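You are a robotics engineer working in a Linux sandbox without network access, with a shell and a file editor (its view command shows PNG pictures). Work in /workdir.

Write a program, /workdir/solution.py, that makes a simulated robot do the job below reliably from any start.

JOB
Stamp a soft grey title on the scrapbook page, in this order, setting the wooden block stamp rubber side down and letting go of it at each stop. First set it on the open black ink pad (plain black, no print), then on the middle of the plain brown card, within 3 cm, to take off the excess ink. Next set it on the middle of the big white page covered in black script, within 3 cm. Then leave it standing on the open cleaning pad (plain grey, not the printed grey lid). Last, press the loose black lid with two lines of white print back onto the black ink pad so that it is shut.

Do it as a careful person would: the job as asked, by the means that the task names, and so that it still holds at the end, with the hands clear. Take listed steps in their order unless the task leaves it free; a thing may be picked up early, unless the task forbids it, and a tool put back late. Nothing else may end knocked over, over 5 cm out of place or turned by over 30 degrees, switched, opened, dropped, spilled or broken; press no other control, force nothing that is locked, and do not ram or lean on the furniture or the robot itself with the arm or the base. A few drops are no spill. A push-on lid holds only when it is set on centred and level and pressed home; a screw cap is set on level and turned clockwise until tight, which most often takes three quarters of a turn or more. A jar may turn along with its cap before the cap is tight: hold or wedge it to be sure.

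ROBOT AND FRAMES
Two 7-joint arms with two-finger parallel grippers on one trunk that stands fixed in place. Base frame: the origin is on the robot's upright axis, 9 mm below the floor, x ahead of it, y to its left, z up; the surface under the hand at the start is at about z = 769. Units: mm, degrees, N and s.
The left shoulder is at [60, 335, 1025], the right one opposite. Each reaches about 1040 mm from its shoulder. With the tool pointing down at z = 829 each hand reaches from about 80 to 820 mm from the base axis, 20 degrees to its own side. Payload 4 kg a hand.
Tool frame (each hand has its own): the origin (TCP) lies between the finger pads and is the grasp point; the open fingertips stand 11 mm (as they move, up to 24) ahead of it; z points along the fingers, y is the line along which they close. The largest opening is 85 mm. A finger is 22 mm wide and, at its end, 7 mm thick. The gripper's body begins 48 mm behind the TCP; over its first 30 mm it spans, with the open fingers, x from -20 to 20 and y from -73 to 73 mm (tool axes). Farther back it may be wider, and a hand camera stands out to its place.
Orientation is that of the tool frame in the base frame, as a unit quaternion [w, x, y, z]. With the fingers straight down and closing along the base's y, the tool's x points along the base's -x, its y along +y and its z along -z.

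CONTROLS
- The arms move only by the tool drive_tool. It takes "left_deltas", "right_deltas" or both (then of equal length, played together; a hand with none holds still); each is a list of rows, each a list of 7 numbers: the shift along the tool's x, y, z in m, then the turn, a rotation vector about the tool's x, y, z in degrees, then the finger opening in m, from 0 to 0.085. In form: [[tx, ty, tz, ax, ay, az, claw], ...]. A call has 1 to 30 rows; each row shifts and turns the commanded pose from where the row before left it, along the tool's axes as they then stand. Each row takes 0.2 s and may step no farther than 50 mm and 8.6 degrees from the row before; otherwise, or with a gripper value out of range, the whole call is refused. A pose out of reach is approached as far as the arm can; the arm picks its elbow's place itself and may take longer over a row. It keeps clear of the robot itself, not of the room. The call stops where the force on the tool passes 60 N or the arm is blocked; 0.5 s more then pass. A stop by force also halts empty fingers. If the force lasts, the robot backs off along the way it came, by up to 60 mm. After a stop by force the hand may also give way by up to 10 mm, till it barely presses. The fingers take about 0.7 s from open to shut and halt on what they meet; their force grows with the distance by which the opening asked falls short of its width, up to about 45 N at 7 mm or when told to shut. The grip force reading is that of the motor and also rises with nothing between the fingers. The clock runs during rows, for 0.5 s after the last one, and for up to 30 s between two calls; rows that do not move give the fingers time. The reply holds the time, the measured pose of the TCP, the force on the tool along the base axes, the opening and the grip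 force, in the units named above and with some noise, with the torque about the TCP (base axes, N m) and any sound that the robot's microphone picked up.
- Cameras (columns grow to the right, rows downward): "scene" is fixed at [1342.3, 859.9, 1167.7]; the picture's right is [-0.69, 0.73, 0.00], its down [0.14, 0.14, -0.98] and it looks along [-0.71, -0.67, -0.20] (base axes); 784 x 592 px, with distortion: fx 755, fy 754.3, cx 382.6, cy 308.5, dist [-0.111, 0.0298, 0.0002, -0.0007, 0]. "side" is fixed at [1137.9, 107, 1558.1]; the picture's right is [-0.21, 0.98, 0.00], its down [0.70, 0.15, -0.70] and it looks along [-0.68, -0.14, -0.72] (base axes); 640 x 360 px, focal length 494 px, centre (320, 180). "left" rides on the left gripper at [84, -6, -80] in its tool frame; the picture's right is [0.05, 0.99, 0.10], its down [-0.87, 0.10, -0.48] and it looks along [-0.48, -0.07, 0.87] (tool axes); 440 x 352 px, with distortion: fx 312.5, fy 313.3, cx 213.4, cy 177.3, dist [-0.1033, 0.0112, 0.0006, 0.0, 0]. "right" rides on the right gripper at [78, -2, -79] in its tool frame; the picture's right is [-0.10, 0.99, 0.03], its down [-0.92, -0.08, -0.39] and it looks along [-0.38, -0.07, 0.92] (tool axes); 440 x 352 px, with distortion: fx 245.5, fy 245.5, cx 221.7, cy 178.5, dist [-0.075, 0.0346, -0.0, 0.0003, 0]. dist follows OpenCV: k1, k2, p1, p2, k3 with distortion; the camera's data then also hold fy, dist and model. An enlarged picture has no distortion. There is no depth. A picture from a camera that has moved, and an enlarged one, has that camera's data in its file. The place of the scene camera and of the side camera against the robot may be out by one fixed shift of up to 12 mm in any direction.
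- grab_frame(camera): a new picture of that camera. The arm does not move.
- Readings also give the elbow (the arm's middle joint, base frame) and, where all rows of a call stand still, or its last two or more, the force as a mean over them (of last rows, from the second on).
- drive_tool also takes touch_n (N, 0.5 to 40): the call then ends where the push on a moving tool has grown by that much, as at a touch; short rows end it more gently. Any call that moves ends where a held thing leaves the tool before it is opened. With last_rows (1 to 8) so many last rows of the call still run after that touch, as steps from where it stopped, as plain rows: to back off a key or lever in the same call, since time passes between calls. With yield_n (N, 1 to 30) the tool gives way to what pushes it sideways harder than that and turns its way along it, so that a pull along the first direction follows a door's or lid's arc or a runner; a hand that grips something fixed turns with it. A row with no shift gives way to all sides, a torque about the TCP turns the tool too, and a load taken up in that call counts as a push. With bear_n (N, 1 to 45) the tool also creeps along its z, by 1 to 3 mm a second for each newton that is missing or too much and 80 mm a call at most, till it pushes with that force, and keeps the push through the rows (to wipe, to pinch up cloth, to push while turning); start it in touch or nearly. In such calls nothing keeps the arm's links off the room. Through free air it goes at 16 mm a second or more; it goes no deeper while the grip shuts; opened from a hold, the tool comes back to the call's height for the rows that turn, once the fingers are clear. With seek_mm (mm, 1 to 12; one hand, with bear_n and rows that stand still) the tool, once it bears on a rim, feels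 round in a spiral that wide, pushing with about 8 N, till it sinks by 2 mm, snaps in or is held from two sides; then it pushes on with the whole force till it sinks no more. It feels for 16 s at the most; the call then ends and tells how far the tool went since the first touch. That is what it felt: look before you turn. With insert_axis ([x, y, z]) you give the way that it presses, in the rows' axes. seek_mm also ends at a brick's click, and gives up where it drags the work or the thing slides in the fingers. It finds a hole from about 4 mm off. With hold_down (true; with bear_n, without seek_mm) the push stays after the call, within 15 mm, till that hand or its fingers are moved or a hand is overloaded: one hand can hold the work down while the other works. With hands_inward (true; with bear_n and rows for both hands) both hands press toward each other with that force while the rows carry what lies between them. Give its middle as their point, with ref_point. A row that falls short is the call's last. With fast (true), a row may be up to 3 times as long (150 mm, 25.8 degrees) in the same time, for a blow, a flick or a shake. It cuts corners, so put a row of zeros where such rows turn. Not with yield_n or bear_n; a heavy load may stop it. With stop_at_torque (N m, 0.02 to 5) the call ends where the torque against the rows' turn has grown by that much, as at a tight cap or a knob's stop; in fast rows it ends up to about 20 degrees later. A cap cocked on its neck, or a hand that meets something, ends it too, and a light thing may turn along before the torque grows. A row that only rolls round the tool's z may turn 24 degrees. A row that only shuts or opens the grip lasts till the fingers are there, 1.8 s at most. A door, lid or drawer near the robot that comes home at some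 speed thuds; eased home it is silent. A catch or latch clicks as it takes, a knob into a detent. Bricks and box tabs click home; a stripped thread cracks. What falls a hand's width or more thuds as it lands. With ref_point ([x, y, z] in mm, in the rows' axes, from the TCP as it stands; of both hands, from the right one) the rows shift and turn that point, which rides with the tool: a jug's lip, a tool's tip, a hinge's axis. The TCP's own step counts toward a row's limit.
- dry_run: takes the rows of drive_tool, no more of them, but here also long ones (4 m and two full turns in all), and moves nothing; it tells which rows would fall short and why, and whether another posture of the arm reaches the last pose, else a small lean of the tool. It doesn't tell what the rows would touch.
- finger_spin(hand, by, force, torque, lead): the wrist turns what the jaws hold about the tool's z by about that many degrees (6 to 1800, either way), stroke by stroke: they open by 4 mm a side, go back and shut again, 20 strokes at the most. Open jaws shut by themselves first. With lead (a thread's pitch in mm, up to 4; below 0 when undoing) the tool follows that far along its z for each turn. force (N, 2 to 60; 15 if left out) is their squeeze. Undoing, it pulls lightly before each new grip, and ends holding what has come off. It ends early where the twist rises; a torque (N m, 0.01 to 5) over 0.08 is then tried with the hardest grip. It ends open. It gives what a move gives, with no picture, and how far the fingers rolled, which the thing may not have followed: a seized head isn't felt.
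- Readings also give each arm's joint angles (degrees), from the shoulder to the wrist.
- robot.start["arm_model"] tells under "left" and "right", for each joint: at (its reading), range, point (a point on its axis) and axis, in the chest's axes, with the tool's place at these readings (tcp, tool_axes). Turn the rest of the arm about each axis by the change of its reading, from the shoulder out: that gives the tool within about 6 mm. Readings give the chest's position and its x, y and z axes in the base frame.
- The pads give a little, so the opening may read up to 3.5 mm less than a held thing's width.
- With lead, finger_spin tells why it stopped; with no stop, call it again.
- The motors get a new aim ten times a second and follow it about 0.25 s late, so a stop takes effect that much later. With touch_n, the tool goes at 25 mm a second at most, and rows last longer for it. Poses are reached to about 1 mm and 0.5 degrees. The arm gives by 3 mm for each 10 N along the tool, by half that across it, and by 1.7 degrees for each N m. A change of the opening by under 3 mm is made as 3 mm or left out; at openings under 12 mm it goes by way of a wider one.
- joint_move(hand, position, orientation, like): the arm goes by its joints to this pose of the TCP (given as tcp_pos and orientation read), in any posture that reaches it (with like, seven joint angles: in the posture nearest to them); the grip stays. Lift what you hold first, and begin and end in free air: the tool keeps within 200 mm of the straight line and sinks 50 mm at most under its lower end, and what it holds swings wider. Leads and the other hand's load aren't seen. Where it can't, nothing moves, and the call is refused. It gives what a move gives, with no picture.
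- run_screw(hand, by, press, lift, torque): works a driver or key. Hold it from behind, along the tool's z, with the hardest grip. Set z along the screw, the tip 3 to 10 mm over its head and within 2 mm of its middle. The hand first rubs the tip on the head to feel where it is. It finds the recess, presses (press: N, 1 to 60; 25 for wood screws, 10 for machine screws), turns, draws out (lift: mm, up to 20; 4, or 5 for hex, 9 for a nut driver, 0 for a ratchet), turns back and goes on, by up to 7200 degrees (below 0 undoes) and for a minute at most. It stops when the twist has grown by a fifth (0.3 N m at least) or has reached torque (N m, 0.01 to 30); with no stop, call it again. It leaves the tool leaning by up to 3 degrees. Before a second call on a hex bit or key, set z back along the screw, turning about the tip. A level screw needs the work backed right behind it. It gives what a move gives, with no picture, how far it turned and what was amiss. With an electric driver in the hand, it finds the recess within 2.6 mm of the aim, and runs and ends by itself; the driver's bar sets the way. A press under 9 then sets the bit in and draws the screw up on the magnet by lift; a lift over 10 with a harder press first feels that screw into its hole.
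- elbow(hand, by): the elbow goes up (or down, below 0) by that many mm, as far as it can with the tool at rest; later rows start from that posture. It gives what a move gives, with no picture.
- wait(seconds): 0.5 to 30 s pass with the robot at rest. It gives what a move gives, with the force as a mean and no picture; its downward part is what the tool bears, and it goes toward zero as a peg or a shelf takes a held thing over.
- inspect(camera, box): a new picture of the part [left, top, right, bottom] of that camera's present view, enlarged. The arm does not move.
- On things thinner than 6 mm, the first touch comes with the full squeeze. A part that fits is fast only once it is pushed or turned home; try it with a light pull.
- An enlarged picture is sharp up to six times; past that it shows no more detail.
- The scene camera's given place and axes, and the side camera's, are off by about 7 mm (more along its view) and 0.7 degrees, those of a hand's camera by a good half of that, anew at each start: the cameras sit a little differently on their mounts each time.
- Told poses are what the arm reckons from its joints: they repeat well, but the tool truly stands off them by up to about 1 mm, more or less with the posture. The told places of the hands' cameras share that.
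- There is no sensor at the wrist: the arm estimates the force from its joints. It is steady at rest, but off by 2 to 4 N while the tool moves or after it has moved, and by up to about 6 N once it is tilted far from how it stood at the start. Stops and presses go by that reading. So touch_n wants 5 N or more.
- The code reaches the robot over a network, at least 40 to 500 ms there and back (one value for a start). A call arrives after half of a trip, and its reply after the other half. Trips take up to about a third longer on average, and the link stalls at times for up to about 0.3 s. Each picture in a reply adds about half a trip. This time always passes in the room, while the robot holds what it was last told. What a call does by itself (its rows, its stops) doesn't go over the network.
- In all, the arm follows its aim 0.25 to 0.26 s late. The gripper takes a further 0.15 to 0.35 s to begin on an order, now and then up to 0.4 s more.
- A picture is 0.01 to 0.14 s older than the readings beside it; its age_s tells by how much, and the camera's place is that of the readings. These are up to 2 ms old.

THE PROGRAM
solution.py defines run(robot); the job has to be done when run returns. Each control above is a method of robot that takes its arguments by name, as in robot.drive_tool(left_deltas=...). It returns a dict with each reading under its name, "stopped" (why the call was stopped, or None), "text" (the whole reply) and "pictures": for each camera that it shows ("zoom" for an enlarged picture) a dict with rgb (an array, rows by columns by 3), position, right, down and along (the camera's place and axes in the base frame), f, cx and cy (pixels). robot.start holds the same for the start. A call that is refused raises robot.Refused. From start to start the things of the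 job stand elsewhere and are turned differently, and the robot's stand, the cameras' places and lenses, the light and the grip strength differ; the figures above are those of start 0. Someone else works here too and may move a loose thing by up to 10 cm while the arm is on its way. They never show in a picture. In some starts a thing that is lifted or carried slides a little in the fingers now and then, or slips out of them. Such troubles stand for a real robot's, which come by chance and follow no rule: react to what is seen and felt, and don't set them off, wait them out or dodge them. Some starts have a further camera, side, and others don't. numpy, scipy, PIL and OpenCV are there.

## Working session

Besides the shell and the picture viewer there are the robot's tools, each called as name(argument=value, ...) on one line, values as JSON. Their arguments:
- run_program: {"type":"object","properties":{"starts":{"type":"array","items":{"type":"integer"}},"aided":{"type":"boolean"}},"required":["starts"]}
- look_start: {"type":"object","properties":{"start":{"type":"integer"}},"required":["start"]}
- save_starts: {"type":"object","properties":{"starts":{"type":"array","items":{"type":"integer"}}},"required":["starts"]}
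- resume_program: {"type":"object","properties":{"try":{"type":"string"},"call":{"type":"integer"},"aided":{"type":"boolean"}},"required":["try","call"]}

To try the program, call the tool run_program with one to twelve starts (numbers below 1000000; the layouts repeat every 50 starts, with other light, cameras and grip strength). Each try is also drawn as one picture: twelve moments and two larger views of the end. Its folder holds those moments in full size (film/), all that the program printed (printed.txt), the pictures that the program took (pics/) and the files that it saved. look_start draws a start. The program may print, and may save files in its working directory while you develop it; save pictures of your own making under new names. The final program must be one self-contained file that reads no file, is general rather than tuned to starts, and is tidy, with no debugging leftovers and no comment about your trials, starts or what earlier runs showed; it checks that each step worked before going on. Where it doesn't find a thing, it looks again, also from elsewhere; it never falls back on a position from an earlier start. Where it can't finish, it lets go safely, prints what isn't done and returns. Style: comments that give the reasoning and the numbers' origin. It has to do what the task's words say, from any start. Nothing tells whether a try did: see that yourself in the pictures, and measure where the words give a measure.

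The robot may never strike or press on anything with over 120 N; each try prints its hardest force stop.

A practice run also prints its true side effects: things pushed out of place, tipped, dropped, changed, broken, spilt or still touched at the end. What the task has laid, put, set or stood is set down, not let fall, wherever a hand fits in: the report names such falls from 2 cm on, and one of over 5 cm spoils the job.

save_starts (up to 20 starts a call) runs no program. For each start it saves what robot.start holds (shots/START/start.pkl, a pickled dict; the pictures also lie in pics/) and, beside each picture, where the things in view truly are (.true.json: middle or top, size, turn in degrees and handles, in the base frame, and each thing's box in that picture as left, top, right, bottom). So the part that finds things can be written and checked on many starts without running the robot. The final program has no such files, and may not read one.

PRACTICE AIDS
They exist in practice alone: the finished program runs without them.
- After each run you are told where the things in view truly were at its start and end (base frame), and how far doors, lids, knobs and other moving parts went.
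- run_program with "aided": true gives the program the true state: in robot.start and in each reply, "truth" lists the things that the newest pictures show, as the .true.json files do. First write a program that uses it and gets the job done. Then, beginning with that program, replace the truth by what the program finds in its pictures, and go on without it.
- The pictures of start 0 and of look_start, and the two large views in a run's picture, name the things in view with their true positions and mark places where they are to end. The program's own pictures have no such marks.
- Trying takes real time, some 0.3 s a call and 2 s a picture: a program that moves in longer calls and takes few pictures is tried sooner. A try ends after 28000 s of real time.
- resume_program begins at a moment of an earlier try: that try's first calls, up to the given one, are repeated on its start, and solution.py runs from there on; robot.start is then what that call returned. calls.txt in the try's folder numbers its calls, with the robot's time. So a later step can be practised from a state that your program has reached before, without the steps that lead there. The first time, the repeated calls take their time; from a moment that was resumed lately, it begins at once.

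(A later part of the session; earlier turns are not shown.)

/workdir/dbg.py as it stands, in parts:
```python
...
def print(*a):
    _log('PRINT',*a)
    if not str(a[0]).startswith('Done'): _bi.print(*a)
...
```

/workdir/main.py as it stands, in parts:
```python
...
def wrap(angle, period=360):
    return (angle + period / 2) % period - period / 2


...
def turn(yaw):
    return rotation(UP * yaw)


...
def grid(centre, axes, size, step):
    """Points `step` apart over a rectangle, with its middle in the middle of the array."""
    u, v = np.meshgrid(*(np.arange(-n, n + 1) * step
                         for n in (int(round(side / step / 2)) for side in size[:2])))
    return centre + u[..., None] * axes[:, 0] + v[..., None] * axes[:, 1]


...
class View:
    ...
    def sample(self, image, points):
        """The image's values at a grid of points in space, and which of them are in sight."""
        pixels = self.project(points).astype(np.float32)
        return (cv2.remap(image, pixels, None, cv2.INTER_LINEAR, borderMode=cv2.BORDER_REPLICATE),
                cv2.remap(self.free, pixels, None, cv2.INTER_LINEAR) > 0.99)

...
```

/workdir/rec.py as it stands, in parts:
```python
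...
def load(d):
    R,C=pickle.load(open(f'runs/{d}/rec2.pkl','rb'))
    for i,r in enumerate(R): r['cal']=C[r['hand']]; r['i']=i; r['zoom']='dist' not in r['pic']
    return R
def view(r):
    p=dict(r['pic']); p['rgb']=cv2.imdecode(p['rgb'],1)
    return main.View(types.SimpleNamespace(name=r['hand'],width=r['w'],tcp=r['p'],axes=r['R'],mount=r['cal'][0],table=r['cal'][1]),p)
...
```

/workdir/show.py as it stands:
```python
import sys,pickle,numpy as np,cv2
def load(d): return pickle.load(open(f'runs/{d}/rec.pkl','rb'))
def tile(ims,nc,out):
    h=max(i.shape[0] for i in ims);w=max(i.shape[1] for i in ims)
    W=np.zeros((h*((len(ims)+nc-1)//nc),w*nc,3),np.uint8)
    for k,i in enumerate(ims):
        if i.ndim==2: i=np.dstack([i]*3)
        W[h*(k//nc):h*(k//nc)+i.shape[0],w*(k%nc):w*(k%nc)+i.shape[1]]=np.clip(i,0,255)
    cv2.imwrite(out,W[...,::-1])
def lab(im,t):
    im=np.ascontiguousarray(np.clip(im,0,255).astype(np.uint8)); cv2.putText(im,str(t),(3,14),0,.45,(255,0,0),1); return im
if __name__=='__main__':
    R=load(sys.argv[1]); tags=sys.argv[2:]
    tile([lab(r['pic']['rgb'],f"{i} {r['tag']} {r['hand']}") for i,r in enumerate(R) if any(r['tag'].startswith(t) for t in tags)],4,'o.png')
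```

```bash
cd /workdir && sed -n 930,1374p main.py
```

```text
        return costs.min(), yaws[costs.argmin()]

    def plan(self, thing, target):
        """Hand, grip and lean that do for both ends: the lean stays, to keep the thing level."""
        plans = []
        for hand, quarter, lean in product(self.hands, range(4), range(4, 63, 3)):
            cost = self.effort(hand, thing.top, wrap(thing.yaw + 90 * quarter), lean)
            if np.isfinite(cost):
                cost += self.way_to_set(hand, thing, target, quarter, lean)[0]
                # The stamp sits best by its long sides; the lid, crosswise, hides the least.
                cost += 1.5 * (quarter % 2 == (thing is self.stamp))
                cost += 8 * self.crowded(thing, quarter) + 2 * self.tried[hand, quarter]
                cost += ((lean - 20) / 18) ** 2 + apart(hand.tcp, thing.top) / 600
                plans.append(Plan(cost, hand, quarter, lean))
        plans = [plan for plan in plans if np.isfinite(plan.cost)]
        if not plans:
            raise GiveUp(f"no arm reaches both the {thing.name} and the {target.name}")
        return min(plans, key=lambda plan: plan.cost)

    def plan_tipping(self, fallen):
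        """A grip on the fallen stamp, and the place, heading and lean at which to let it go.

        The lean changes by a quarter turn at best; from 64 degrees on the stamp rocks the rest
        of the way. Where neither is in reach, it is first brought nearer as it lies.
        """
        # Not on the page, where it would print; and by the ink pad, since farther off the top
        # of something tall and white could pass for the table.
        bare = [place for place in self.map.bare if apart(place, self.pad.top) < 250
                and all(apart(place, thing.top) > 90 for thing in self.blocks[:-1])]
        options, start = [], fallen.top
        for hand in self.hands:
            near = [at for at in bare if hand.strain(at, heading(at - hand.shoulder), -16) < 9]
            near = sorted(near, key=lambda at: apart(at, start))[:8] or [start]
            for quarter, lean, tip, at in product((1, 3), range(-20, 61, 4), (0, 64, 72, 80), near):
                yaw, end = wrap(fallen.yaw + 90 * quarter), lean + tip * (quarter - 2)
                if not -20 <= end <= 60:  # past these, the camera or the wrist nears the table
                    continue
                yaws = heading(at - hand.shoulder) + np.arange(-90, 91, 15)
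                costs = (self.effort(hand, start, yaw, lean) + self.effort(hand, at, yaws, end)
                         + hand.strain((start + at) / 2, (yaw + yaws) / 2, (lean + end) / 2)
                         + (80 - tip) / 8 + 50 * (tip == 0) + apart(at, start) / 200)
                plan = Plan(costs.min(), hand, quarter, lean)
                if np.isfinite(plan.cost):
                    options.append((plan, at, yaws[costs.argmin()], end))
        if not options:
            raise GiveUp("the stamp fell over where no arm can stand it up")
        return min(options, key=lambda option: option[0].cost)

    # ------------------------------------------------------------ moving things

    def approach(self, thing, target):
        """Bring a hand over the thing and look; plan anew if it no longer lies as it did."""
        for _ in range(4):
            plan = self.plan(thing, target)
            hand, top, yaw = self.use(plan.hand), thing.top, thing.yaw
            axes = tool_axes(yaw + 90 * plan.quarter, plan.lean)
            hand.rise(CLOSE)
            hand.go(hand.viewpoint(top, CLOSE, axes), axes)
            self.check(hand, thing)
            if apart(thing.top, top) < 20 and abs(wrap(thing.yaw - yaw)) < 8:
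                return plan
        raise Retry(f"the {thing.name} doesn't stay in one place")

    def take(self, thing, plan):
        """Grip the thing where it lies. Gives its seat: its top and axes in the tool's frame."""
        hand, width = plan.hand, thing.size[1 - plan.quarter % 2]
        base = thing.axes if tilt(thing.axes) > LEVEL else turn(thing.yaw)
        axes = base @ tool_axes(90 * plan.quarter, plan.lean)
        # The lowest corner of the fingertips goes 6 mm over the stamp's foot, clear of the ink,
        # and 2 mm over the flat lid's; the part of the pads that grips is then at the middle.
        over, pads, lift = (2, [-5, 0, -3], 0.5) if thing is self.lid else (6, [0, 0, -9], 3)
        corner = axes @ [np.copysign(10, -plan.lean), 0, fingertip(width)]
        pads = axes @ (pads + UP * fingertip(width))
        normal = base[:, 2]
        tcp = thing.top - pads + normal * (over - thing.size[2] + (pads - corner) @ normal)
        hand.opening = min(width + 16, OPEN)
        hand.go(tcp + UP * (CLOSE - 40), axes)
        hand.reach(tcp + UP * (thing.size[2] + 8), axes)
        if hand.lower(tcp[2], 3):
            if hand.tcp[2] > tcp[2] + thing.size[2] / 2:
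                raise Retry(f"the fingers met something beside the {thing.name}")
            hand.go(hand.tcp + UP * 3)
        # The tips swing forward as they shut. Rising meanwhile keeps them from squeezing the
        # thing down, which would shove light paper out from under it.
        if hand.opening > width + 8:
            hand.open(width + 8)
        hand.opening = width - 8  # 7 mm short of the width gives the full grip
        seat = hand.axes.T @ (thing.top - hand.tcp), hand.axes.T @ thing.axes
        hand.drive(hand.rows(hand.tcp + UP * lift, axes, lift / 7.5, False), touch_n=30)
        hand.drive(hand.still(2))
        if abs(hand.width - width) > 4:
            raise Retry(f"the fingers missed the {thing.name}")
        hand.holds = hand.width
        return seat

    def seat_in_hand(self, hand, thing, seat):
        """The held thing's top and axes in the tool's frame, seen anew: it may have slid."""
        top, axes = hand.tcp + hand.axes @ seat[0], hand.axes @ seat[1]
        view = hand.look()
        _, top, axes = thing.face.search(view, top, axes, 30, range(-12, 13, 4))
        view = hand.zoom(view, corners(top, axes, thing.size, 7))
        score, top, axes = thing.face.refine(view, top, axes)
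        if score < 0.45:
            return seat
        if thing is self.lid:  # in the air it has no shadow beside it, so its edges show best
            top, axes = outline(view, top, axes, thing.size, 1, reach=2)
        return hand.axes.T @ (top - hand.tcp), hand.axes.T @ axes

    def detour(self, start, end):
        """A point to pass on the way, so that a thing which slipped would land on nothing that
        tips it, nor on the page's middle before its turn."""
        shun = [thing.top for thing in self.blocks + [self.page]
                if min(apart(thing.top, start), apart(thing.top, end)) > 90]
        aside = np.cross(UP, end - start) / max(apart(start, end), 1)

        def cost(offset):
            via = (start + end) / 2 + aside * offset
            path = np.r_[np.linspace(start, via, 15), np.linspace(via, end, 15)]
            return abs(offset) / 5 + sum(max(80 - apart(path, point).min(), 0) for point in shun)

        offset = min(range(-100, 101, 20), key=cost)
        return [(start + end) / 2 + aside * offset] if offset else []

    def carry(self, thing, target, plan, seat):
        """Carry the thing up to the target and see that anew. Gives the heading to set it by."""
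        hand = plan.hand
        # Its foot passes over the pads' 12 mm even if it slides down by half the stamp's height,
        # yet has a short way to fall. The lid goes over the stamp on its pad too, if that is near.
        way = np.linspace(thing.top, target.top, 20)
        foot = 45 if thing is self.lid and apart(way, self.stamp.top).min() < 150 else 27
        height = foot + thing.size[2] - (hand.axes @ seat[0])[2]
        hand.rise(height)
        # It may have been moved by 10 cm; a picture from here shows about 8 cm to each side.
        offsets = [(0, 0), (-70, 0), (-40, 70), (50, 50), (50, -50), (-40, -70)]
        missed = 0
        for _ in range(len(offsets) + 3):
            cost, yaw = self.way_to_set(hand, thing, target, plan.quarter, plan.lean)
            if not np.isfinite(cost) or missed == len(offsets):
                break
            axes, old_top, old_yaw = tool_axes(yaw, plan.lean), target.top, target.yaw
            tcp = (self.lookout(hand, thing, target, seat, axes, height)
                   + turn(yaw) @ [*offsets[missed], 0])
            for via in self.detour(hand.tcp, tcp):
                hand.go(via, tool_axes((yaw + tool_yaw(hand.axes)) / 2, plan.lean), step=20)
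            hand.go(tcp, axes, step=20)
            thing.top, thing.axes = hand.tcp + hand.axes @ seat[0], hand.axes @ seat[1]
            if not self.see(hand, target, cover=thing):
                missed += 1
                continue
            twist = wrap(target.yaw - old_yaw, 180)
            if not missed and apart(target.top, old_top) < 12 and abs(twist) < 6:
                return yaw + twist
            missed = 0
        raise Retry(f"the {target.name} isn't where it was")

    @staticmethod
    def lookout(hand, thing, target, seat, axes, height):
        """The TCP from which the camera sees the target just past the held thing."""
        ahead = turn(tool_yaw(axes))[:, 0]
        eye = axes @ hand.eye
        held = corners(axes @ seat[0], axes @ seat[1], thing.size) - eye
        hidden = (eye + held * (target.size[2] - height - eye[2]) / held[:, 2:]) @ ahead
        depth = min(np.ptp(corners(target.top, target.axes, target.size) @ ahead) / 2, 50)
        return np.r_[(target.top - ahead * (hidden.max() + depth + 8))[:2], hand.table + height]

    @staticmethod
    def holding_at(seat, top, axes):
        """The tool's pose that brings the held thing to this one."""
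        tool = axes @ seat[1].T
        return top - tool @ seat[0], tool

    def hover(self, hand, thing, seat, top, level):
        """Bring the held thing level just over a pose. Gives its seat, as seen there."""
        for gap in (12, 5):
            seat = self.seat_in_hand(hand, thing, seat)
            tcp, axes = self.holding_at(seat, top + UP * gap, level)
            hand.rise(tcp[2] - hand.table)
            hand.reach(tcp, axes)
        return seat

    def set_stamp(self, hand, target, seat, level):
        stamp, top = self.stamp, target.top + UP * self.stamp.size[2]
        tcp, _ = self.holding_at(self.hover(hand, stamp, seat, top, level), top, level)
        stamp.top, stamp.axes = top, level
        # Let go just over it, by the errors of camera and arm together: pressed down in the
        # grip, the stamp would bear on one edge and shove the paper out from under it.
        if hand.lower(tcp[2] + 2.5):
            hand.go(hand.tcp + UP * 2)

    def set_lid(self, hand, pad, seat, level):
        """The lid has less play on the pad than the arm's 1 mm, so hook one corner over the rim,
        draw it against the pad, which lines up with it, and only then lower the rest."""
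        lid, top, hand.heard = self.lid, pad.top + UP * self.lid.size[2], ""
        sides = np.sign((hand.shoulder - top) @ level) * [1, 1, 0]
        corner = level @ sides
        seat = self.hover(hand, lid, seat, top + corner * 3, level)
        lid.top, lid.axes = top, level
        # Set off by 3 mm it can't sink in, so a touch gives the height of the rim.
        if not hand.lower(hand.tcp[2] - 13, 1):
            raise Retry("the ink pad wasn't under the lid")
        rim = top[2] = (hand.tcp + hand.axes @ seat[0])[2]
        # That corner dips by 5 mm, while the two next to it stay 1.5 mm over the rim.
        dipped = level @ rotation(np.degrees(np.cross(UP, 5 * sides / lid.size)))
        for out, over, axes in ((3, 2, dipped), (-1.2, 1.5, dipped), (-2, -3, level)):
            pose = self.holding_at(seat, top + corner * out + UP * over, axes)
            hand.drive(hand.rows(*pose, 1, False), touch_n=2 * TOUCH)
        hand.lower(hand.tcp[2] - 5, 0.7)
        top[2] = (hand.tcp + hand.axes @ seat[0])[2]
        if top[2] > rim - 2:  # centred, it sinks by about 4 mm before it has to be pressed
            raise Retry("it didn't sink over the rim")

    @staticmethod
    def let_go(hand):
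        hand.holds = None
        hand.open(hand.width + 16)
        hand.rise(CLOSE)

    @staticmethod
    def point_at(hand, thing, gap):
        """Bring the shut fingertips that near over the thing's middle, ready to press it."""
        top, yaw = thing.top, heading(thing.top - hand.shoulder)
        leans = np.arange(4, 63, 2)  # the more upright, the less the arm's give drags it sideways
        axes = tool_axes(yaw, leans[np.argmin(hand.strain(top + UP * 25, yaw, leans) + leans / 8)])
        tcp = top - axes @ [-9, 0, fingertip(0)]  # leaning, the tips touch with their rear corner
        hand.opening = 0
        hand.go(np.r_[tcp[:2], hand.table + CLOSE], axes)
        hand.reach(tcp + UP * gap, axes)

    def stand_up(self, hand, near):
        """If the stamp lies fallen near that place, turn it toward its rubber. True if it did."""
        glimpse = spot_fallen(hand, self.stamp, near)
        if not glimpse:
            return False
        hand.aim(glimpse.top, CLOSE)  # only from straight above does it show which face is up
        fallen = spot_fallen(hand, self.stamp, glimpse.top)
        if not fallen or apart(fallen.top, glimpse.top) > 40:
            return False
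        self.stamp.top, self.stamp.axes = fallen.top, fallen.axes
        plan, place, yaw, lean = self.plan_tipping(fallen)
        hand, axes = self.use(plan.hand), tool_axes(yaw, lean)
        seat = self.take(fallen, plan)
        box = corners(axes @ seat[0], axes @ seat[1], fallen.size)
        tcp = np.r_[(place - box.mean(0))[:2], hand.table + 1.5 - box[:, 2].min()]
        hand.go(hand.tcp + UP * 22)
        hand.reach(tcp + UP * 22, axes)
        self.stamp.top = np.r_[place[:2], hand.table + self.stamp.size[2]]
        hand.lower(tcp[2], 2)
        self.let_go(hand)
        return True

    def move(self, thing, target):
        """Take the thing, set it on the target, let go and look at it there."""
        plan = self.approach(thing, target)
        hand = plan.hand
        self.tried[hand, plan.quarter] += 1
        seat = self.take(thing, plan)
        source = hand.tcp - UP, hand.axes, thing.top, thing.axes
        try:
            level = turn(self.carry(thing, target, plan, seat) - 90 * plan.quarter)
            (self.set_stamp if thing is self.stamp else self.set_lid)(hand, target, seat, level)
        except Retry:
            if hand.holds:  # put it back, to search with an empty hand
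                tcp, axes, thing.top, thing.axes = source
                hand.rise(tcp[2] - hand.table + 25)
                hand.go(np.r_[tcp[:2], hand.tcp[2]], axes, step=20)
                hand.lower(tcp[2], 3)
                self.let_go(hand)
            raise
        self.let_go(hand)
        self.check(hand, thing)
        return hand

    def free_hands(self):
        """Set down what is still held, open the fingers and lift them clear."""
        for hand in self.hands:
            if hand.holds:
                hand.holds = None
                hand.lower(hand.table, 2)
            if hand.tcp[2] < hand.table + CLOSE - 10:
                self.let_go(hand)
            hand.opening = OPEN

    def recover(self, thing, target=None):
        """After a failed try, free the hands and find the thing and its target anew."""
        here = min((hand.tcp for hand in self.hands), key=lambda tcp: tcp[2])
        self.free_hands()
        if not target:
            return
        # What slipped lies some way back from where the hand stopped.
        before, way = thing.top, apart(thing.top, here)
        self.search(thing, *(before + (here - before) * [1, 1, 0] * (1 - back / way)
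                             for back in (50, 150) if back < way))
        shift, was_on_pad = thing.top - before, target.size[2] and apart(before, target.top) < 15
        if was_on_pad and apart(thing.top, before) > 15 and abs(shift[2]) < 3:
            target.top = target.top + shift * [1, 1, 0]  # as high as before: its pad went along
        elif apart(thing.top, target.top) > 70:  # else the thing hides it
            self.search(target)

    def persist(self, attempt, *things):
        """Try a step until its check passes."""
        self.tried.clear()
        trouble = None
        for _ in range(TRIES):
            try:
                if trouble:
                    self.recover(*things)
                return attempt(*things)
            except Retry as retry:
                trouble = str(retry)
            print(f"Trouble with the {things[0].name}: {trouble}. Looking again.")
        raise GiveUp(trouble)

    # ------------------------------------------------------------ the steps

    def stands_on(self, hand, target):
        """Whether the stamp, just seen, is upright on the target's middle."""
        stamp = self.stamp
        rests = tilt(stamp.axes) < 10 and abs(stamp.top[2] - stamp.size[2] - target.top[2]) < 5
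        # On a pad its height shows that the pad is under it; paper has to be seen.
        if not target.size[2] and not self.see(hand, target, cover=stamp):
            hand.aim(target.top, WIDE)
            if not self.see(hand, target, cover=stamp):
                self.search(target)
        # 12 mm keeps the rubber on the felt; 20 mm is safely within the 3 cm asked for.
        return rests and apart(stamp.top, target.top) < (12 if target.size[2] else 20)

    def try_stamp(self, stamp, target):
        hand = self.move(stamp, target)
        if not self.stands_on(hand, target):
            raise Retry("it doesn't stand on the middle")
        if target is not self.cleaner and not self.press_stamp(self.use(hand)):
            self.check(hand, stamp)  # far out the arm gives more, or else the stamp was gone
            if not self.stands_on(hand, target):
                raise Retry("it wasn't under the fingers")

    def press_stamp(self, hand):
        """Its own weight is too little to pass ink on, and each jolt would use some up: so press
        once, at 2 mm/s, and lift off in the same call. True if the stamp was felt."""
        self.point_at(hand, self.stamp, 3)
        rows = [np.r_[hand.axes.T @ UP * step / 1000, 0, 0, 0, 0].tolist()
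                for step in [-0.38] * 28 + [8] * 2]
        felt = hand.drive(rows, touch_n=TOUCH, last_rows=2)
        hand.rise(CLOSE)
        return bool(felt)

    def ink_on_page(self, page):
        """How much darker than the paper the page's middle is, on a grid of a third of a mm."""
        hand, size = self.nearest_hand(page.top), (90, 90, 0)
        hand.aim(page.top, WIDE)
        if not self.see(hand, page):
            self.search(page)
            raise Retry("it isn't where it was")
        view = hand.zoom(hand.look(), corners(page.top, page.axes, size))
        grey = view.sample(view.grey, grid(page.top, page.axes, size, 1 / 3))[0]
        return cv2.morphologyEx(blur(grey, 1), cv2.MORPH_BLACKHAT, np.ones((15, 15)))

    def title_shows(self):
        """Whether the page's middle has strokes that it didn't have at first."""
        ink, middle = self.persist(self.ink_on_page, self.page), len(self.blank) // 2
        before = window(self.blank, middle, middle, 90)
        _, shift, ink = max(((*best_match(image, before), image)
                             for image in (turned(ink, yaw) for yaw in np.arange(-5, 5, 0.25))),
                            key=lambda fit: fit[0])
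        after = cv2.getRectSubPix(ink, before.shape, tuple(shift[:2] + middle))
        new = after - cv2.dilate(before, np.ones((5, 5)))
        return (new > 0.04).sum() / 9 > 6  # square mm over the grain; the title has about 100

    def check_title(self):
        """If nothing was printed, do the round once more."""
        if self.title_shows():
            return
        print("The title doesn't show. Stamping it again.")
        for target in self.stops:
            self.persist(self.try_stamp, self.stamp, target)
        if not self.title_shows():
            print("Not done: the title doesn't show, though the stamp was pressed on the page.")

    def try_keep(self, stamp, target):
        """At the end the stamp must still stand where it was left."""
        hand = self.nearest_hand(stamp.top)
        hand.aim(stamp.top, CLOSE)
        self.check(hand, stamp)
        if not self.stands_on(hand, target):
            self.try_stamp(stamp, target)

    def lid_gap(self, hand):
        """How far the lid, just seen, is from its shut height: 5 mm of overlap with the pad."""
        if tilt(self.lid.axes) > 2.2 or apart(self.lid.top, self.pad.top) > 15:
            return np.inf
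        return abs(self.lid.top[2] - hand.table - (self.pad.size[2] + self.lid.size[2] - 5))

    def press_lid(self, hand):
        """Press the lid's middle until it snaps."""
        self.point_at(hand, self.lid, 8)
        if not hand.lower(hand.tcp[2] - 20, 1):
            raise Retry("it wasn't under the fingers")
        middle = hand.tcp[:2]
        # The arm gives, so the force grows with each 4 mm asked; a push fit takes 45 N at most.
        for _ in range(14):
            pressing = hand.rows(np.r_[middle, hand.tcp[2] - 4], hand.axes, 1, False)
            if hand.drive(pressing) or hand.force[2] > (12 if "snap" in hand.heard else 50):
                break
        hand.rise(CLOSE)

    def try_lid(self, lid, pad):
        hand = self.nearest_hand(lid.top)
        if self.lid_gap(hand) > 3.2:  # half way from sunk over the rim to lying on it
            hand = self.move(lid, pad)
            if self.lid_gap(hand) > 3.2:
                raise Retry("it doesn't sit on the pad")
        pad.top = np.r_[lid.top[:2], pad.top[2]]
        self.press_lid(hand)
        self.check(hand, lid)
        # Unpressed it stands 1.3 mm higher, which is near the camera's limit; the snap is surer.
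        if self.lid_gap(hand) > (2.5 if "snap" in hand.heard else 0.6):
            raise Retry("it didn't go home")

    def run(self):
        def stop_on(target):
            return (f"setting the stamp on the {target.name}",
                    lambda: self.persist(self.try_stamp, self.stamp, target))

        steps = [("finding the things", self.get_ready),
                 *map(stop_on, self.stops),
                 ("checking the title", self.check_title),
                 ("shutting the ink pad", lambda: self.persist(self.try_lid, self.lid, self.pad)),
                 ("checking that the stamp still stands on the cleaning pad",
                  lambda: self.persist(self.try_keep, self.stamp, self.cleaner))]
        troubles = (GiveUp, Retry, self.robot.Refused)
        for done, (name, step) in enumerate(steps):
            try:
                step()
            except troubles as trouble:
                print(f"Stopped: {trouble}. Not done: {'; '.join(s[0] for s in steps[done:])}.")
                break
            print(f"Done: {name}.")
        for tidy in (self.free_hands, *(hand.rest for hand in self.hands)):
            try:
                tidy()
            except troubles as trouble:
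                print(f"A hand may not be clear: {trouble}.")


def run(robot):
    Job(robot).run()
```

```bash
cd /workdir && cat x_ink.py t11.py t14.py x_shot.py dbg.py mk.sh ev.sh sm.sh lg.sh
```

```text
def _press(s,hand,gap,steps,force):
    s.point_at(hand, s.stamp, gap)
    hand.drive([np.r_[hand.axes.T @ UP * step / 1000, 0, 0, 0, 0].tolist() for step in steps], touch_n=force, last_rows=2)
    hand.rise(CLOSE)
STYLES=[None,(4,[-0.35]*18+[-1.0]*10+[8.0]*2,6),(4,[-0.35]*28+[8.0]*2,6),(4,[-0.35]*28+[8.0]*2,4.5)]
def _run(s):
    s.get_ready()
    c=s.card; see=s.see
    s.see=lambda h,t,**k: True if t.name=='slot' else see(h,t,**k)
    srch=s.search
    s.search=lambda th,*a: None if th.name=='slot' else srch(th,*a)
    for j,style in enumerate(STYLES):
        s.persist(s.try_stamp,s.stamp,s.pad)
        for k in range(3):
            t=Thing('slot',(40,20,1e-3),top=c.top+c.axes@[-39+13*(k+4*(j%2)),-18+36*(j//2),0],axes=c.axes@turn(90))
            def att(st,t):
                h=s.move(st,t)
                if style: _press(s,h,*style)
            _log('SLOT',j,k); s.persist(att,s.stamp,t)
    s.persist(s.move,s.stamp,s.pad)
    h=s.nearest_hand(c.top); h.opening=OPEN; h.aim(c.top,CLOSE); _TAG[0]='shot'; h.zoom(h.look(),corners(c.top,c.axes,c.size))
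Job.run=_run
from rec import *
import glob
ims=[]
for d in sorted(glob.glob('runs/%s*'%sys.argv[1])):
    R=load(d[5:]); S=[r for r in R if r['tag']=='shot' and r['zoom']]
    for r in S:
        v=view(r); top,ax=r['known']['brown card']
        im,seen=v.sample(v.rgb,main.grid(top,ax,(106,80),0.14))
        im=im/np.percentile(im,60,axis=(0,1))
        im=np.clip((im-0.4)/0.7,0,1)
        ims.append(lab(np.clip(im*240,0,255),d[9:]))
tile(ims,2,'o.png')
from rec import *
import glob
ims=[]
for d in sorted(glob.glob('runs/%s*'%sys.argv[1])):
    I=pickle.load(open(d+'/ink.pkl','rb')); R=load(d[5:]); S=[r for r in R if r['tag']=='shot' and r['zoom']]
    v=view(S[3]); top,ax=S[3]['known']['brown card']
    g=v.sample(v.grey,main.grid(top,ax,(60,60),1/3))[0]; g=np.median(g)-g
    f=lambda a,t:lab(np.dstack([np.clip(255-a[::-1]*250,0,255)]*3),t)
    row=[f(g,d[14:]+' card %.2f'%np.percentile(g,99.7))]+[f(a[45:226,45:226],'page') for a in I[1:]]
    ims+=row+[row[0]*0]*(3-len(row))
tile(ims,9,'o.png')

_tk=Job.try_keep
def _keep(s,*a):
    _tk(s,*a)
    for t in (s.cleaner,s.pad,s.page,s.card):
        h=s.nearest_hand(t.top); h.aim(t.top,CLOSE,lean=-10 if t.size[2] else 25); _TAG[0]='shot'; h.zoom(h.look(),corners(t.top,t.axes,(80,70,0)))
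    if _T: l,p=_T['black ink pad lid'],_T['black ink pad']; _log('PRINT lid-pad',np.subtract(l['centre'],p['centre']),l['tilt'],round(wrap(l['yaw']-p['yaw'],180)))
Job.try_keep=_keep
_wrap(Job,'try_stamp',lambda r,s,st,t:_T and f"{t.name} {(np.subtract(_T['road trip stamp']['centre'],_T[_N[t.name]]['centre'])).astype(int).tolist()}")


# ======== test wrapper
import pickle as _pk, time as _tm, builtins as _bi
_LOG=[];_REC=[];_T={};_TAG=['']
_N={'stamp':'road trip stamp','ink pad':'black ink pad','black lid':'black ink pad lid','brown card':'kraft card','page':'script scrapbook page','cleaning pad':'stamp cleaning pad'}
np.set_printoptions(suppress=True,linewidth=200,precision=2)
def _log(*a): _LOG.append(' '.join(str(x) for x in a))
def print(*a):
    _log('PRINT',*a)
    if not str(a[0]).startswith('Done'): _bi.print(*a)
def _truth(r):
    t=r.get('truth'); t=t['things'] if isinstance(t,dict) else t
    for x in t or []:
        o=_T.get(x['name'])
        if o and 'pennant' not in x['name'] and (np.linalg.norm(np.subtract(o['centre'],x['centre']))>1.8 or abs(o.get('tilt',0)-x.get('tilt',0))>2): _log('      MOVED',x['name'],o['centre'],o.get('yaw'),'->',x['centre'],x.get('yaw'),x.get('tilt'))
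        _T[x['name']]=x
def _err(name,top,axes):
    t=_T.get(_N.get(name))
    if not t or top is None: return ''
    c=np.r_[t['centre'][:2],t['top_z'] if 'top_z' in t else t['centre'][2]+t['size'][2]/2]
    return f"ERR {top-c} yaw {wrap(heading(axes[:,0])-t['yaw'],180) if 'yaw' in t else 0:.1f} tilt {tilt(axes):.1f}/{t.get('tilt')}"
class _Robot:
    def __init__(s,r): s.r=r; s.start=r.start; s.Refused=r.Refused; _truth(r.start); s.n=0
    def __getattr__(s,k):
        def f(**kw):
            r=getattr(s.r,k)(**kw); s.n+=1
            if k in('drive_tool','joint_move'):
                h=kw.get('hand') or ('left' if 'left_deltas' in kw else 'right'); A=Rotation.from_quat(np.roll(r[h+'_orientation'],-1)).as_matrix()
                ex={a:b for a,b in r.items() if not a.startswith(('left_','right_','left joints','right joints','chest','text','pictures','truth','time','stopped'))}
                _log('   ',s.n,r['time'],k[0],h,len(kw.get(h+'_deltas',[])),r[h+'_tcp_pos'],round(tool_yaw(A)),round(np.degrees(np.arctan2(A[2,0],-A[2,2]))),'F',r[h+'_force'],'w',r[h+'_width'],'q',np.round(r[h+'_joint angles']).astype(int),[a for a in kw if 'deltas' not in a] or '',(r['stopped'] or '')[:70],ex or '')
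            _truth(r); return r
        return f
_vi=View.__init__
def _v(s,hand,pic):
    _vi(s,hand,pic); p=dict(pic); p['rgb']=cv2.imencode('.png',np.asarray(pic['rgb'],np.uint8))[1]
    _REC.append(dict(tag=_TAG[0],hand=hand.name,pic=p,w=hand.width,p=hand.tcp,R=hand.axes,T={k:_T[k] for k in _N.values() if k in _T},holds=hand.holds,known={t.name:(t.top,t.axes) for t in _JOB[0].blocks+[_JOB[0].page]})); s.id=len(_REC)-1
View.__init__=_v
def _wrap(o,n,fmt,tag=None):
    f=o[n] if isinstance(o,dict) else getattr(o,n)
    def g(*a,**k):
        if tag: _TAG[0]=tag(*a,**k)
        r=f(*a,**k); m=fmt(r,*a,**k)
        if m: _log(n.upper(),m)
        return r
    if isinstance(o,dict): o[n]=g
    else: setattr(o,n,g)
_G=globals()
_wrap(Job,'see',lambda r,s,h,t,*a,**k:f"{t.name} {r} #{len(_REC)-1} {t.top} {'' if t.top is None else (round(t.yaw,1),round(t.top[2]-h.table,1),round(tilt(t.axes),1))} {_err(t.name,t.top,t.axes)}".replace('np.float64',''),lambda s,h,t,*a,**k:'see '+t.name)
_wrap(Job,'survey',lambda *a:'',lambda *a:'survey')
_wrap(Job,'search_page',lambda r,s:f"{s.page.top} {_err('page',s.page.top,s.page.axes)}",lambda *a:'page')
_wrap(Job,'calibrate',lambda r,s,h,v:f"{h.name} {r} {h.mount} {h.table:.1f} true {_T.get('script scrapbook page',{}).get('top_z')}",lambda *a:'calib')
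_wrap(Job,'plan',lambda r,s,t,g,*a,**k:r and f"{t.name}>{g.name} {r.cost:.1f} {r.hand.name} q{r.quarter} lean {r.lean}")
_wrap(Job,'seat_in_hand',lambda r,s,h,t,seat,*a,**k:f"#{len(_REC)-1} {r[0]} d {r[0]-seat[0]} {rotation_vector(r[1]@seat[1].T)} {_err(t.name,h.tcp+h.axes@r[0],h.axes@r[1])}",lambda s,h,t,*a,**k:'held '+t.name)
_wrap(_G,'spot_fallen',lambda r,s,*a:f"#{len(_REC)-1} {r and (r.size,r.top,round(r.yaw))} {_T.get('road trip stamp',{}).get('centre')}",lambda *a:'fallen')
_wrap(Job,'plan_tipping',lambda r,s,*a:f"{r[0].cost:.1f} {r[0].hand.name} q{r[0].quarter} lean {r[0].lean} -> {r[1].round()} {r[2]:.0f} {r[3]}")
_wrap(Job,'title_shows',lambda r,*a:f"{r}")
_INK=[]
_wrap(Job,'ink_on_page',lambda r,*a:(_INK.append(r),_pk.dump(_INK,open('ink.pkl','wb')),f"#{len(_REC)-1}")[2],lambda *a:'ink')
_wrap(Job,'lid_gap',lambda r,*a:f"{r:.2f}")
_wrap(Face,'search',lambda r,s,v,*a:f"  #{v.id} {r[0]:.2f}")
_wrap(Face,'refine',lambda r,s,v,*a:f"  #{v.id} {r[0]:.2f}")
_wrap(_G,'spot',lambda r,v,ts:len(ts)<4 and f"  #{v.id} {[[(round(a,2),b[:2].round().tolist()) for a,b,c in r[t][:3]] for t in ts]}")
_wrap(_G,'outline',lambda r,v,top,axes,*a,**k:f"  #{v.id} {axes.T@(r[0]-top)} {heading((axes.T@r[1])[:,0]):.2f}")
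_JOB=[]
def run(robot):
    t=_tm.process_time()
    try:
        _JOB[:]=[Job(_Robot(robot))]; _JOB[0].run()
    except Exception:
        import traceback; print(traceback.format_exc())
    _log('CPU',round(_tm.process_time()-t),'pics',len(_REC))
    open('log.txt','w').write('\n'.join(_LOG)+'\n'); _pk.dump((_REC,{h.name:(h.mount,h.table) for h in _JOB[0].hands}),open('rec2.pkl','wb'))
cat main.py dbg.py $1 > solution.py
# notable events of runs
for d in runs/$1*; do echo "== $d $(grep CPU $d/log.txt) t=$(grep -E '^ +[0-9]+ [0-9.]+ [dj] ' $d/log.txt | tail -1 | awk '{print $2}') reach=$(grep -c 'out of reach' $d/log.txt) jm=$(grep -cE '^ +[0-9]+ [0-9.]+ j ' $d/log.txt) gaps $(grep LID_GAP $d/log.txt | awk '{printf $2" "}') snap=$(grep -c snap $d/log.txt)"
grep -nE "PRINT [^D]|SEE .* False|CALIBRATE .* False|MOVED (kraft|script|stamp clean)" $d/log.txt | sed -E 's/None//g; s/\.0//g; s/ +/ /g; s/(False #[0-9]+).*/\1/' | cut -c1-130; done
# summary of a run's log
grep -E "^(CALIB|SEE|PLAN|PRINT|LID_GAP|CPU|SEARCH_PAGE)" runs/$1/log.txt | sed -E 's/\[[^]]*\] \(\(/(/; s/[()]//g; s/ +/ /g; s/SEE (.*) False (#[0-9]+).*/SEE \1 False \2/' | cut -c1-${2:-110}
sed -n "$2p" runs/$1/log.txt | sed -E 's/ q \[[^]]*\]//; s/ +/ /g; s/\((left|right) hand\)//' | cut -c1-${3:-150}
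```

```bash
cd /workdir && cat rec.py | head -40; cat > t16.py <<'EOF'
from rec import *
import glob
for pat in sys.argv[1:]:
  for d in sorted(glob.glob('runs/%s*'%pat)):
    R=load(d[5:]); S=[r for r in R if r['tag']=='shot' and r['zoom']]
    dark=None
    for s in S:
        v=view(s); top,ax=s['known']['brown card']
        g,seen=v.sample(v.grey,main.grid(top,ax,(60,60),1/3))
        if seen.mean()>0.9: g=np.median(g)-g; dark=np.percentile(g,99.7)
    out=[]
    for r in R:
        T=r['T']
        if 'road trip stamp' in T and 'kraft card' in T and not r['holds']:
            a,b=T['road trip stamp'],T['kraft card']
            dd=np.subtract(a['centre'],b['centre'])
            if np.hypot(*dd[:2])<30:
                o=((main.turn(b['yaw']).T@dd).round().tolist(), round(main.wrap(a['yaw']-b['yaw'],180)), r['hand'])
                if o not in out: out.append(o)
    print(d[5:], dark and round(dark,2), out)
EOF
python3 t16.py 022 023 026 028
```

```text
import pickle,numpy as np,cv2,sys,types
import main
from show import tile,lab
np.set_printoptions(suppress=True,linewidth=200,precision=2)
N={'stamp':'road trip stamp','ink pad':'black ink pad','black lid':'black ink pad lid','brown card':'kraft card','page':'script scrapbook page','cleaning pad':'stamp cleaning pad'}
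def load(d):
    R,C=pickle.load(open(f'runs/{d}/rec2.pkl','rb'))
    for i,r in enumerate(R): r['cal']=C[r['hand']]; r['i']=i; r['zoom']='dist' not in r['pic']
    return R
def view(r):
    p=dict(r['pic']); p['rgb']=cv2.imdecode(p['rgb'],1)
    return main.View(types.SimpleNamespace(name=r['hand'],width=r['w'],tcp=r['p'],axes=r['R'],mount=r['cal'][0],table=r['cal'][1]),p)
def job():
    s=pickle.load(open('shots/0/start.pkl','rb')); return main.Job(types.SimpleNamespace(start=s))
def tru(r,k):
    t=r['T'].get(N[k])
    if t is None: return None
    if 'corners' in t:
        c=np.array(t['corners']); e=sorted([c[1]-c[0],c[2]-c[1]],key=lambda a:-np.linalg.norm(a))
        return np.r_[t['centre'][:2],t['top_z']],main.turn(main.heading(e[0]))
    return np.r_[t['centre'][:2],t['centre'][2]+t['size'][2]/2],main.turn(t['yaw'])
if __name__=='__main__':
    R=load(sys.argv[1]); ids=[j for a in sys.argv[2:] for j in (range(int(a.split('-')[0]),int(a.split('-')[-1])+1))]
    tile([lab((lambda v:(v.rgb-8)*np.dstack([1+0*v.free,1+0*v.free,2-v.free]))(view(R[i])),f"{i} {R[i]['tag']}") for i in ids],4,'o.png')
OLD=['009_start%d'%i for i in (1,26,17,2,19,21,13,28,33,10)]+['006_start14']
def load_old(d):
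    R=pickle.load(open(f'runs/{d}/rec.pkl','rb')); M,Z=pickle.load(open('cal.pkl','rb'))[d]
    for i,r in enumerate(R): r['cal']=M[r['hand']],Z[r['hand']]; r['i']=i; r['zoom']='dist' not in r['pic']; r['pic']['rgb']=cv2.imencode('.png',r['pic']['rgb'])[1]
    return RTraceback (most recent call last):
  File "/workdir/t16.py", line 18, in <module>
    o=((main.turn(b['yaw']).T@dd).round().tolist(), round(main.wrap(a['yaw']-b['yaw'],180)), r['hand'])
                  ~^^^^^^^
KeyError: 'yaw'
```

```bash
cd /workdir && sed -i "s/o=((main.turn(b\['yaw'\]).T@dd).round().tolist(), round(main.wrap(a\['yaw'\]-b\['yaw'\],180)), r\['hand'\])/A=tru(r,'brown card')[1]; o=((A.T@dd).round().tolist(), round(main.wrap(a['yaw']-main.heading(A[:,0]),180)), r['hand'])/" t16.py && python3 t16.py 022 023 026 028; python3 - <<'EOF'
from rec import *
R=load('028_start25')
print(R[-1]['T']['kraft card']); print(R[-1]['T']['script scrapbook page']); print(R[-1]['T']['road trip stamp'])
EOF
```

```text
022_start14 1.56 [([2.0, 1.0, 13.0], -80, 'left'), ([1.0, 1.0, 13.0], 10, 'left'), ([-1.0, -0.0, 13.0], 10, 'left')]
022_start22 1.34 [([0.0, 0.0, 13.0], -70, 'right'), ([1.0, 0.0, 13.0], -60, 'right')]
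023_start10 1.2 [([1.0, -1.0, 13.0], 11, 'right'), ([1.0, -2.0, 13.0], 11, 'right')]
023_start17 None [([0.0, 0.0, 14.0], 19, 'right')]
023_start23 1.33 [([0.0, 0.0, 13.0], 11, 'right')]
023_start24 1.0 [([-1.0, -1.0, 13.0], 20, 'right'), ([0.0, 0.0, 13.0], 21, 'right')]
026_start0 1.2 [([-0.0, -1.0, 13.0], 10, 'right')]
026_start1 0.98 [([-1.0, -1.0, 13.0], 11, 'right')]
026_start17 1.24 [([0.0, 0.0, 14.0], 30, 'right'), ([-1.0, 0.0, 14.0], 30, 'right')]
026_start19 1.06 [([0.0, 0.0, 13.0], -81, 'right')]
026_start2 1.15 [([0.0, 0.0, 13.0], 20, 'right'), ([-1.0, 0.0, 13.0], 20, 'right')]
026_start21 1.3 [([-1.0, -0.0, 13.0], 19, 'right'), ([1.0, -0.0, 13.0], 37, 'right')]
028_start25 1.27 [([1.0, 1.0, 13.0], -50, 'right')]
028_start27 1.25 [([0.0, 0.0, 13.0], 20, 'right'), ([-1.0, -1.0, 13.0], 21, 'right')]
028_start29 1.21 [([1.0, -1.0, 13.0], 10, 'right'), ([1.0, -0.0, 13.0], 9, 'right')]
028_start30 1.24 [([1.0, -0.0, 14.0], -51, 'right')]
028_start32 1.2 [([-1.0, 0.0, 13.0], 20, 'right')]
028_start34 1.24 [([-1.0, 0.0, 13.0], 10, 'right'), ([-1.0, -1.0, 13.0], 10, 'right')]
{'name': 'kraft card', 'centre': [547.0, -516.0, 760.0], 'corners': [[600.0, -551.0, 760.0], [596.0, -475.0, 760.0], [494.0, -481.0, 760.0], [499.0, -557.0, 760.0]], 'top_z': 760.0, 'own_corners': [[494.0, -481.0, 760.0], [499.0, -557.0, 760.0], [600.0, -551.0, 760.0], [596.0, -475.0, 760.0]], 'lies_open': 1.0}
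{'name': 'script scrapbook page', 'centre': [616.0, -297.0, 760.0], 'corners': [[770.0, -447.0, 760.0], [766.0, -142.0, 759.0], [461.0, -146.0, 760.0], [465.0, -451.0, 760.0]], 'top_z': 760.0, 'own_corners': [[461.0, -146.0, 760.0], [465.0, -451.0, 760.0], [770.0, -447.0, 760.0], [766.0, -142.0, 759.0]], 'lies_open': 1.0}
{'name': 'road trip stamp', 'centre': [771.0, -138.0, 784.0], 'size': [44.0, 24.0, 26.0], 'yaw': 70.0, 'tilt': 0, 'foot_top_z': [771.0, 798.0]}
```

```bash
cd /workdir && cat > t17.py <<'EOF'
from rec import *
import glob
ims=[]
for d in sorted(glob.glob('runs/%s*'%sys.argv[1])):
    R=load(d[5:]); S=[r for r in R if r['tag']=='shot' and r['zoom']]
    v=view(S[3]); top,ax=S[3]['known']['brown card']
    im=v.sample(v.rgb,main.grid(top,ax,(50,40),0.125))[0]
    im=im/np.percentile(im,60,axis=(0,1))
    ims.append(lab(np.clip(im[::-1]*220,0,255),d[9:]))
tile(ims,3,'o.png')
EOF
python3 t17.py 028; for s in 25 27 29 30 32 34; do echo == $s; grep -B1 "last_rows" runs/028_start$s/log.txt | grep -v '^--' | sed -E 's/ q \[[^]]*\]//; s/ +/ /g; s/\((left|right) hand\)//; s/\[.touch_n.*//' | cut -c1-120; done
```

```text
== 25
 109 220.1 d right 7 [504.6, -73.4, 824.7] 31 4 F [-1.4, 0.9, 1.8] w 0.0 
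 110 225.9 d right 30 [505.6, -72.7, 838.1] 31 4 F [-0.8, 1.8, -0.2] w 0.0 
 141 281.1 d right 8 [553.5, -518.9, 812.9] -21 4 F [-2.3, -0.5, 1.6] w 0.0 
 142 286.8 d right 30 [553.8, -519.0, 825.2] -21 4 F [-1.3, -0.1, -0.5] w 0.0 
 171 337.7 d right 8 [622.6, -297.1, 812.5] 4 4 F [0.4, -0.1, 1.1] w 0.0 
 172 342.7 d right 30 [622.7, -297.4, 825.7] 4 4 F [-2.4, 1.1, -1.3] w 0.0 
== 27
 112 209.3 d left 7 [671.1, -28.2, 820.5] -31 6 F [1.4, 0.3, -1.1] w 0.0 
 113 215.5 d left 30 [671.9, -28.5, 832.4] -31 6 F [0.1, 0.6, -0.3] w 0.0 
 148 279.6 d right 8 [510.4, -518.7, 808.7] -22 4 F [-1.0, -0.9, 0.4] w 0.0 
 149 285.1 d right 30 [510.8, -518.8, 820.5] -22 4 F [-0.1, -0.9, 0.2] w 0.0 
 178 331.3 d right 8 [602.9, -302.7, 808.3] 3 4 F [-0.2, 1.0, 0.7] w 0.0 
 179 336.5 d right 30 [602.5, -302.9, 821.1] 3 4 F [1.4, -0.7, -0.3] w 0.0 
== 29
 116 218.2 d left 7 [627.9, 20.8, 819.2] -29 4 F [1.0, 0.5, 0.9] w 0.0 
 117 223.8 d left 30 [628.1, 20.5, 832.3] -29 4 F [0.5, 0.7, -0.6] w 0.0 
 151 281.9 d right 8 [597.7, -415.4, 808.3] -8 4 F [0.3, -0.7, 1.4] w 0.0 
 152 286.9 d right 30 [598.6, -415.5, 820.0] -8 4 F [0.5, -0.6, 2.1] w 0.0 
 181 329.9 d right 8 [654.1, -190.4, 808.7] 14 4 F [0.0, 0.0, 2.3] w 0.0 
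 182 336.1 d right 30 [654.1, -190.4, 820.1] 14 4 F [0.6, -1.3, 2.0] w 0.0 
== 30
 110 214.3 d left 7 [697.1, -73.4, 822.2] -32 14 F [0.7, 2.4, 1.7] w 0.0 
 111 220.4 d left 30 [697.1, -73.4, 834.4] -32 14 F [-0.3, 2.0, 0.2] w 0.0 
 145 283.1 d right 8 [604.0, -494.7, 808.4] -16 4 F [0.8, 0.6, 3.0] w 0.0 
 146 288.8 d right 30 [604.2, -495.3, 821.1] -16 4 F [-1.3, -1.0, 0.0] w 0.0 
 175 337.1 d right 8 [675.2, -274.2, 808.0] 6 4 F [-0.1, 0.4, 2.7] w 0.0 
 176 342.8 d right 30 [675.5, -274.2, 821.6] 6 4 F [0.0, 0.5, 1.0] w 0.0 
== 32
 108 192.5 d right 7 [619.1, 33.1, 821.5] 33 4 F [0.3, 2.0, 0.2] w 0.0 
 109 198.6 d right 30 [618.9, 33.9, 833.4] 33 4 F [-0.7, -1.0, -0.5] w 0.0 
 142 251.0 d right 8 [590.8, -442.0, 809.0] -11 4 F [1.8, 1.5, 0.7] w 0.0 
 143 255.6 d right 30 [591.2, -442.8, 821.5] -11 4 F [0.6, 0.3, 0.1] w 0.0 
 172 299.9 d right 8 [663.6, -220.7, 809.1] 11 4 F [1.2, 1.6, 0.8] w 0.0 
 173 305.2 d right 30 [663.5, -220.7, 821.1] 11 4 F [0.8, 1.5, -0.7] w 0.0 
== 34
 109 184.8 d right 7 [715.9, 29.7, 820.7] 29 14 F [-1.9, -2.5, -0.8] w 0.0 
 110 190.0 d right 30 [716.3, 29.2, 834.8] 29 14 F [-1.6, -1.7, -1.1] w 0.0 
 142 236.0 d right 8 [613.9, -461.0, 807.6] -13 4 F [-1.6, -1.5, 0.4] w 0.0 
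 143 240.6 d right 30 [614.6, -461.0, 820.9] -13 4 F [-1.6, -1.9, -3.3] w 0.0 
 172 281.4 d right 8 [680.6, -241.0, 807.9] 9 4 F [-3.0, -2.3, -0.1] w 0.0 
 173 286.6 d right 30 [681.0, -240.5, 821.0] 9 4 F [-3.0, -1.1, -2.2] w 0.0 
 233 365.9 d right 7 [716.6, 29.0, 820.7] 29 14 F [-1.5, -0.5, 1.4] w 0.0 
 234 370.9 d right 30 [716.5, 28.9, 834.6] 29 14 F [-3.7, -2.9, -1.9] w 0.0 
 266 417.4 d right 8 [613.9, -460.1, 808.0] -13 4 F [-3.5, -2.0, -0.4] w 0.0 
 267 422.7 d right 30 [614.1, -460.3, 821.4] -13 4 F [-1.9, -1.9, -4.6] w 0.0 
 296 464.0 d right 8 [680.6, -240.1, 808.2] 8 4 F [-0.5, -1.9, 0.3] w 0.0 
 297 469.1 d right 30 [680.7, -240.2, 821.3] 8 4 F [-1.7, -1.1, -2.7] w 0.0 
```

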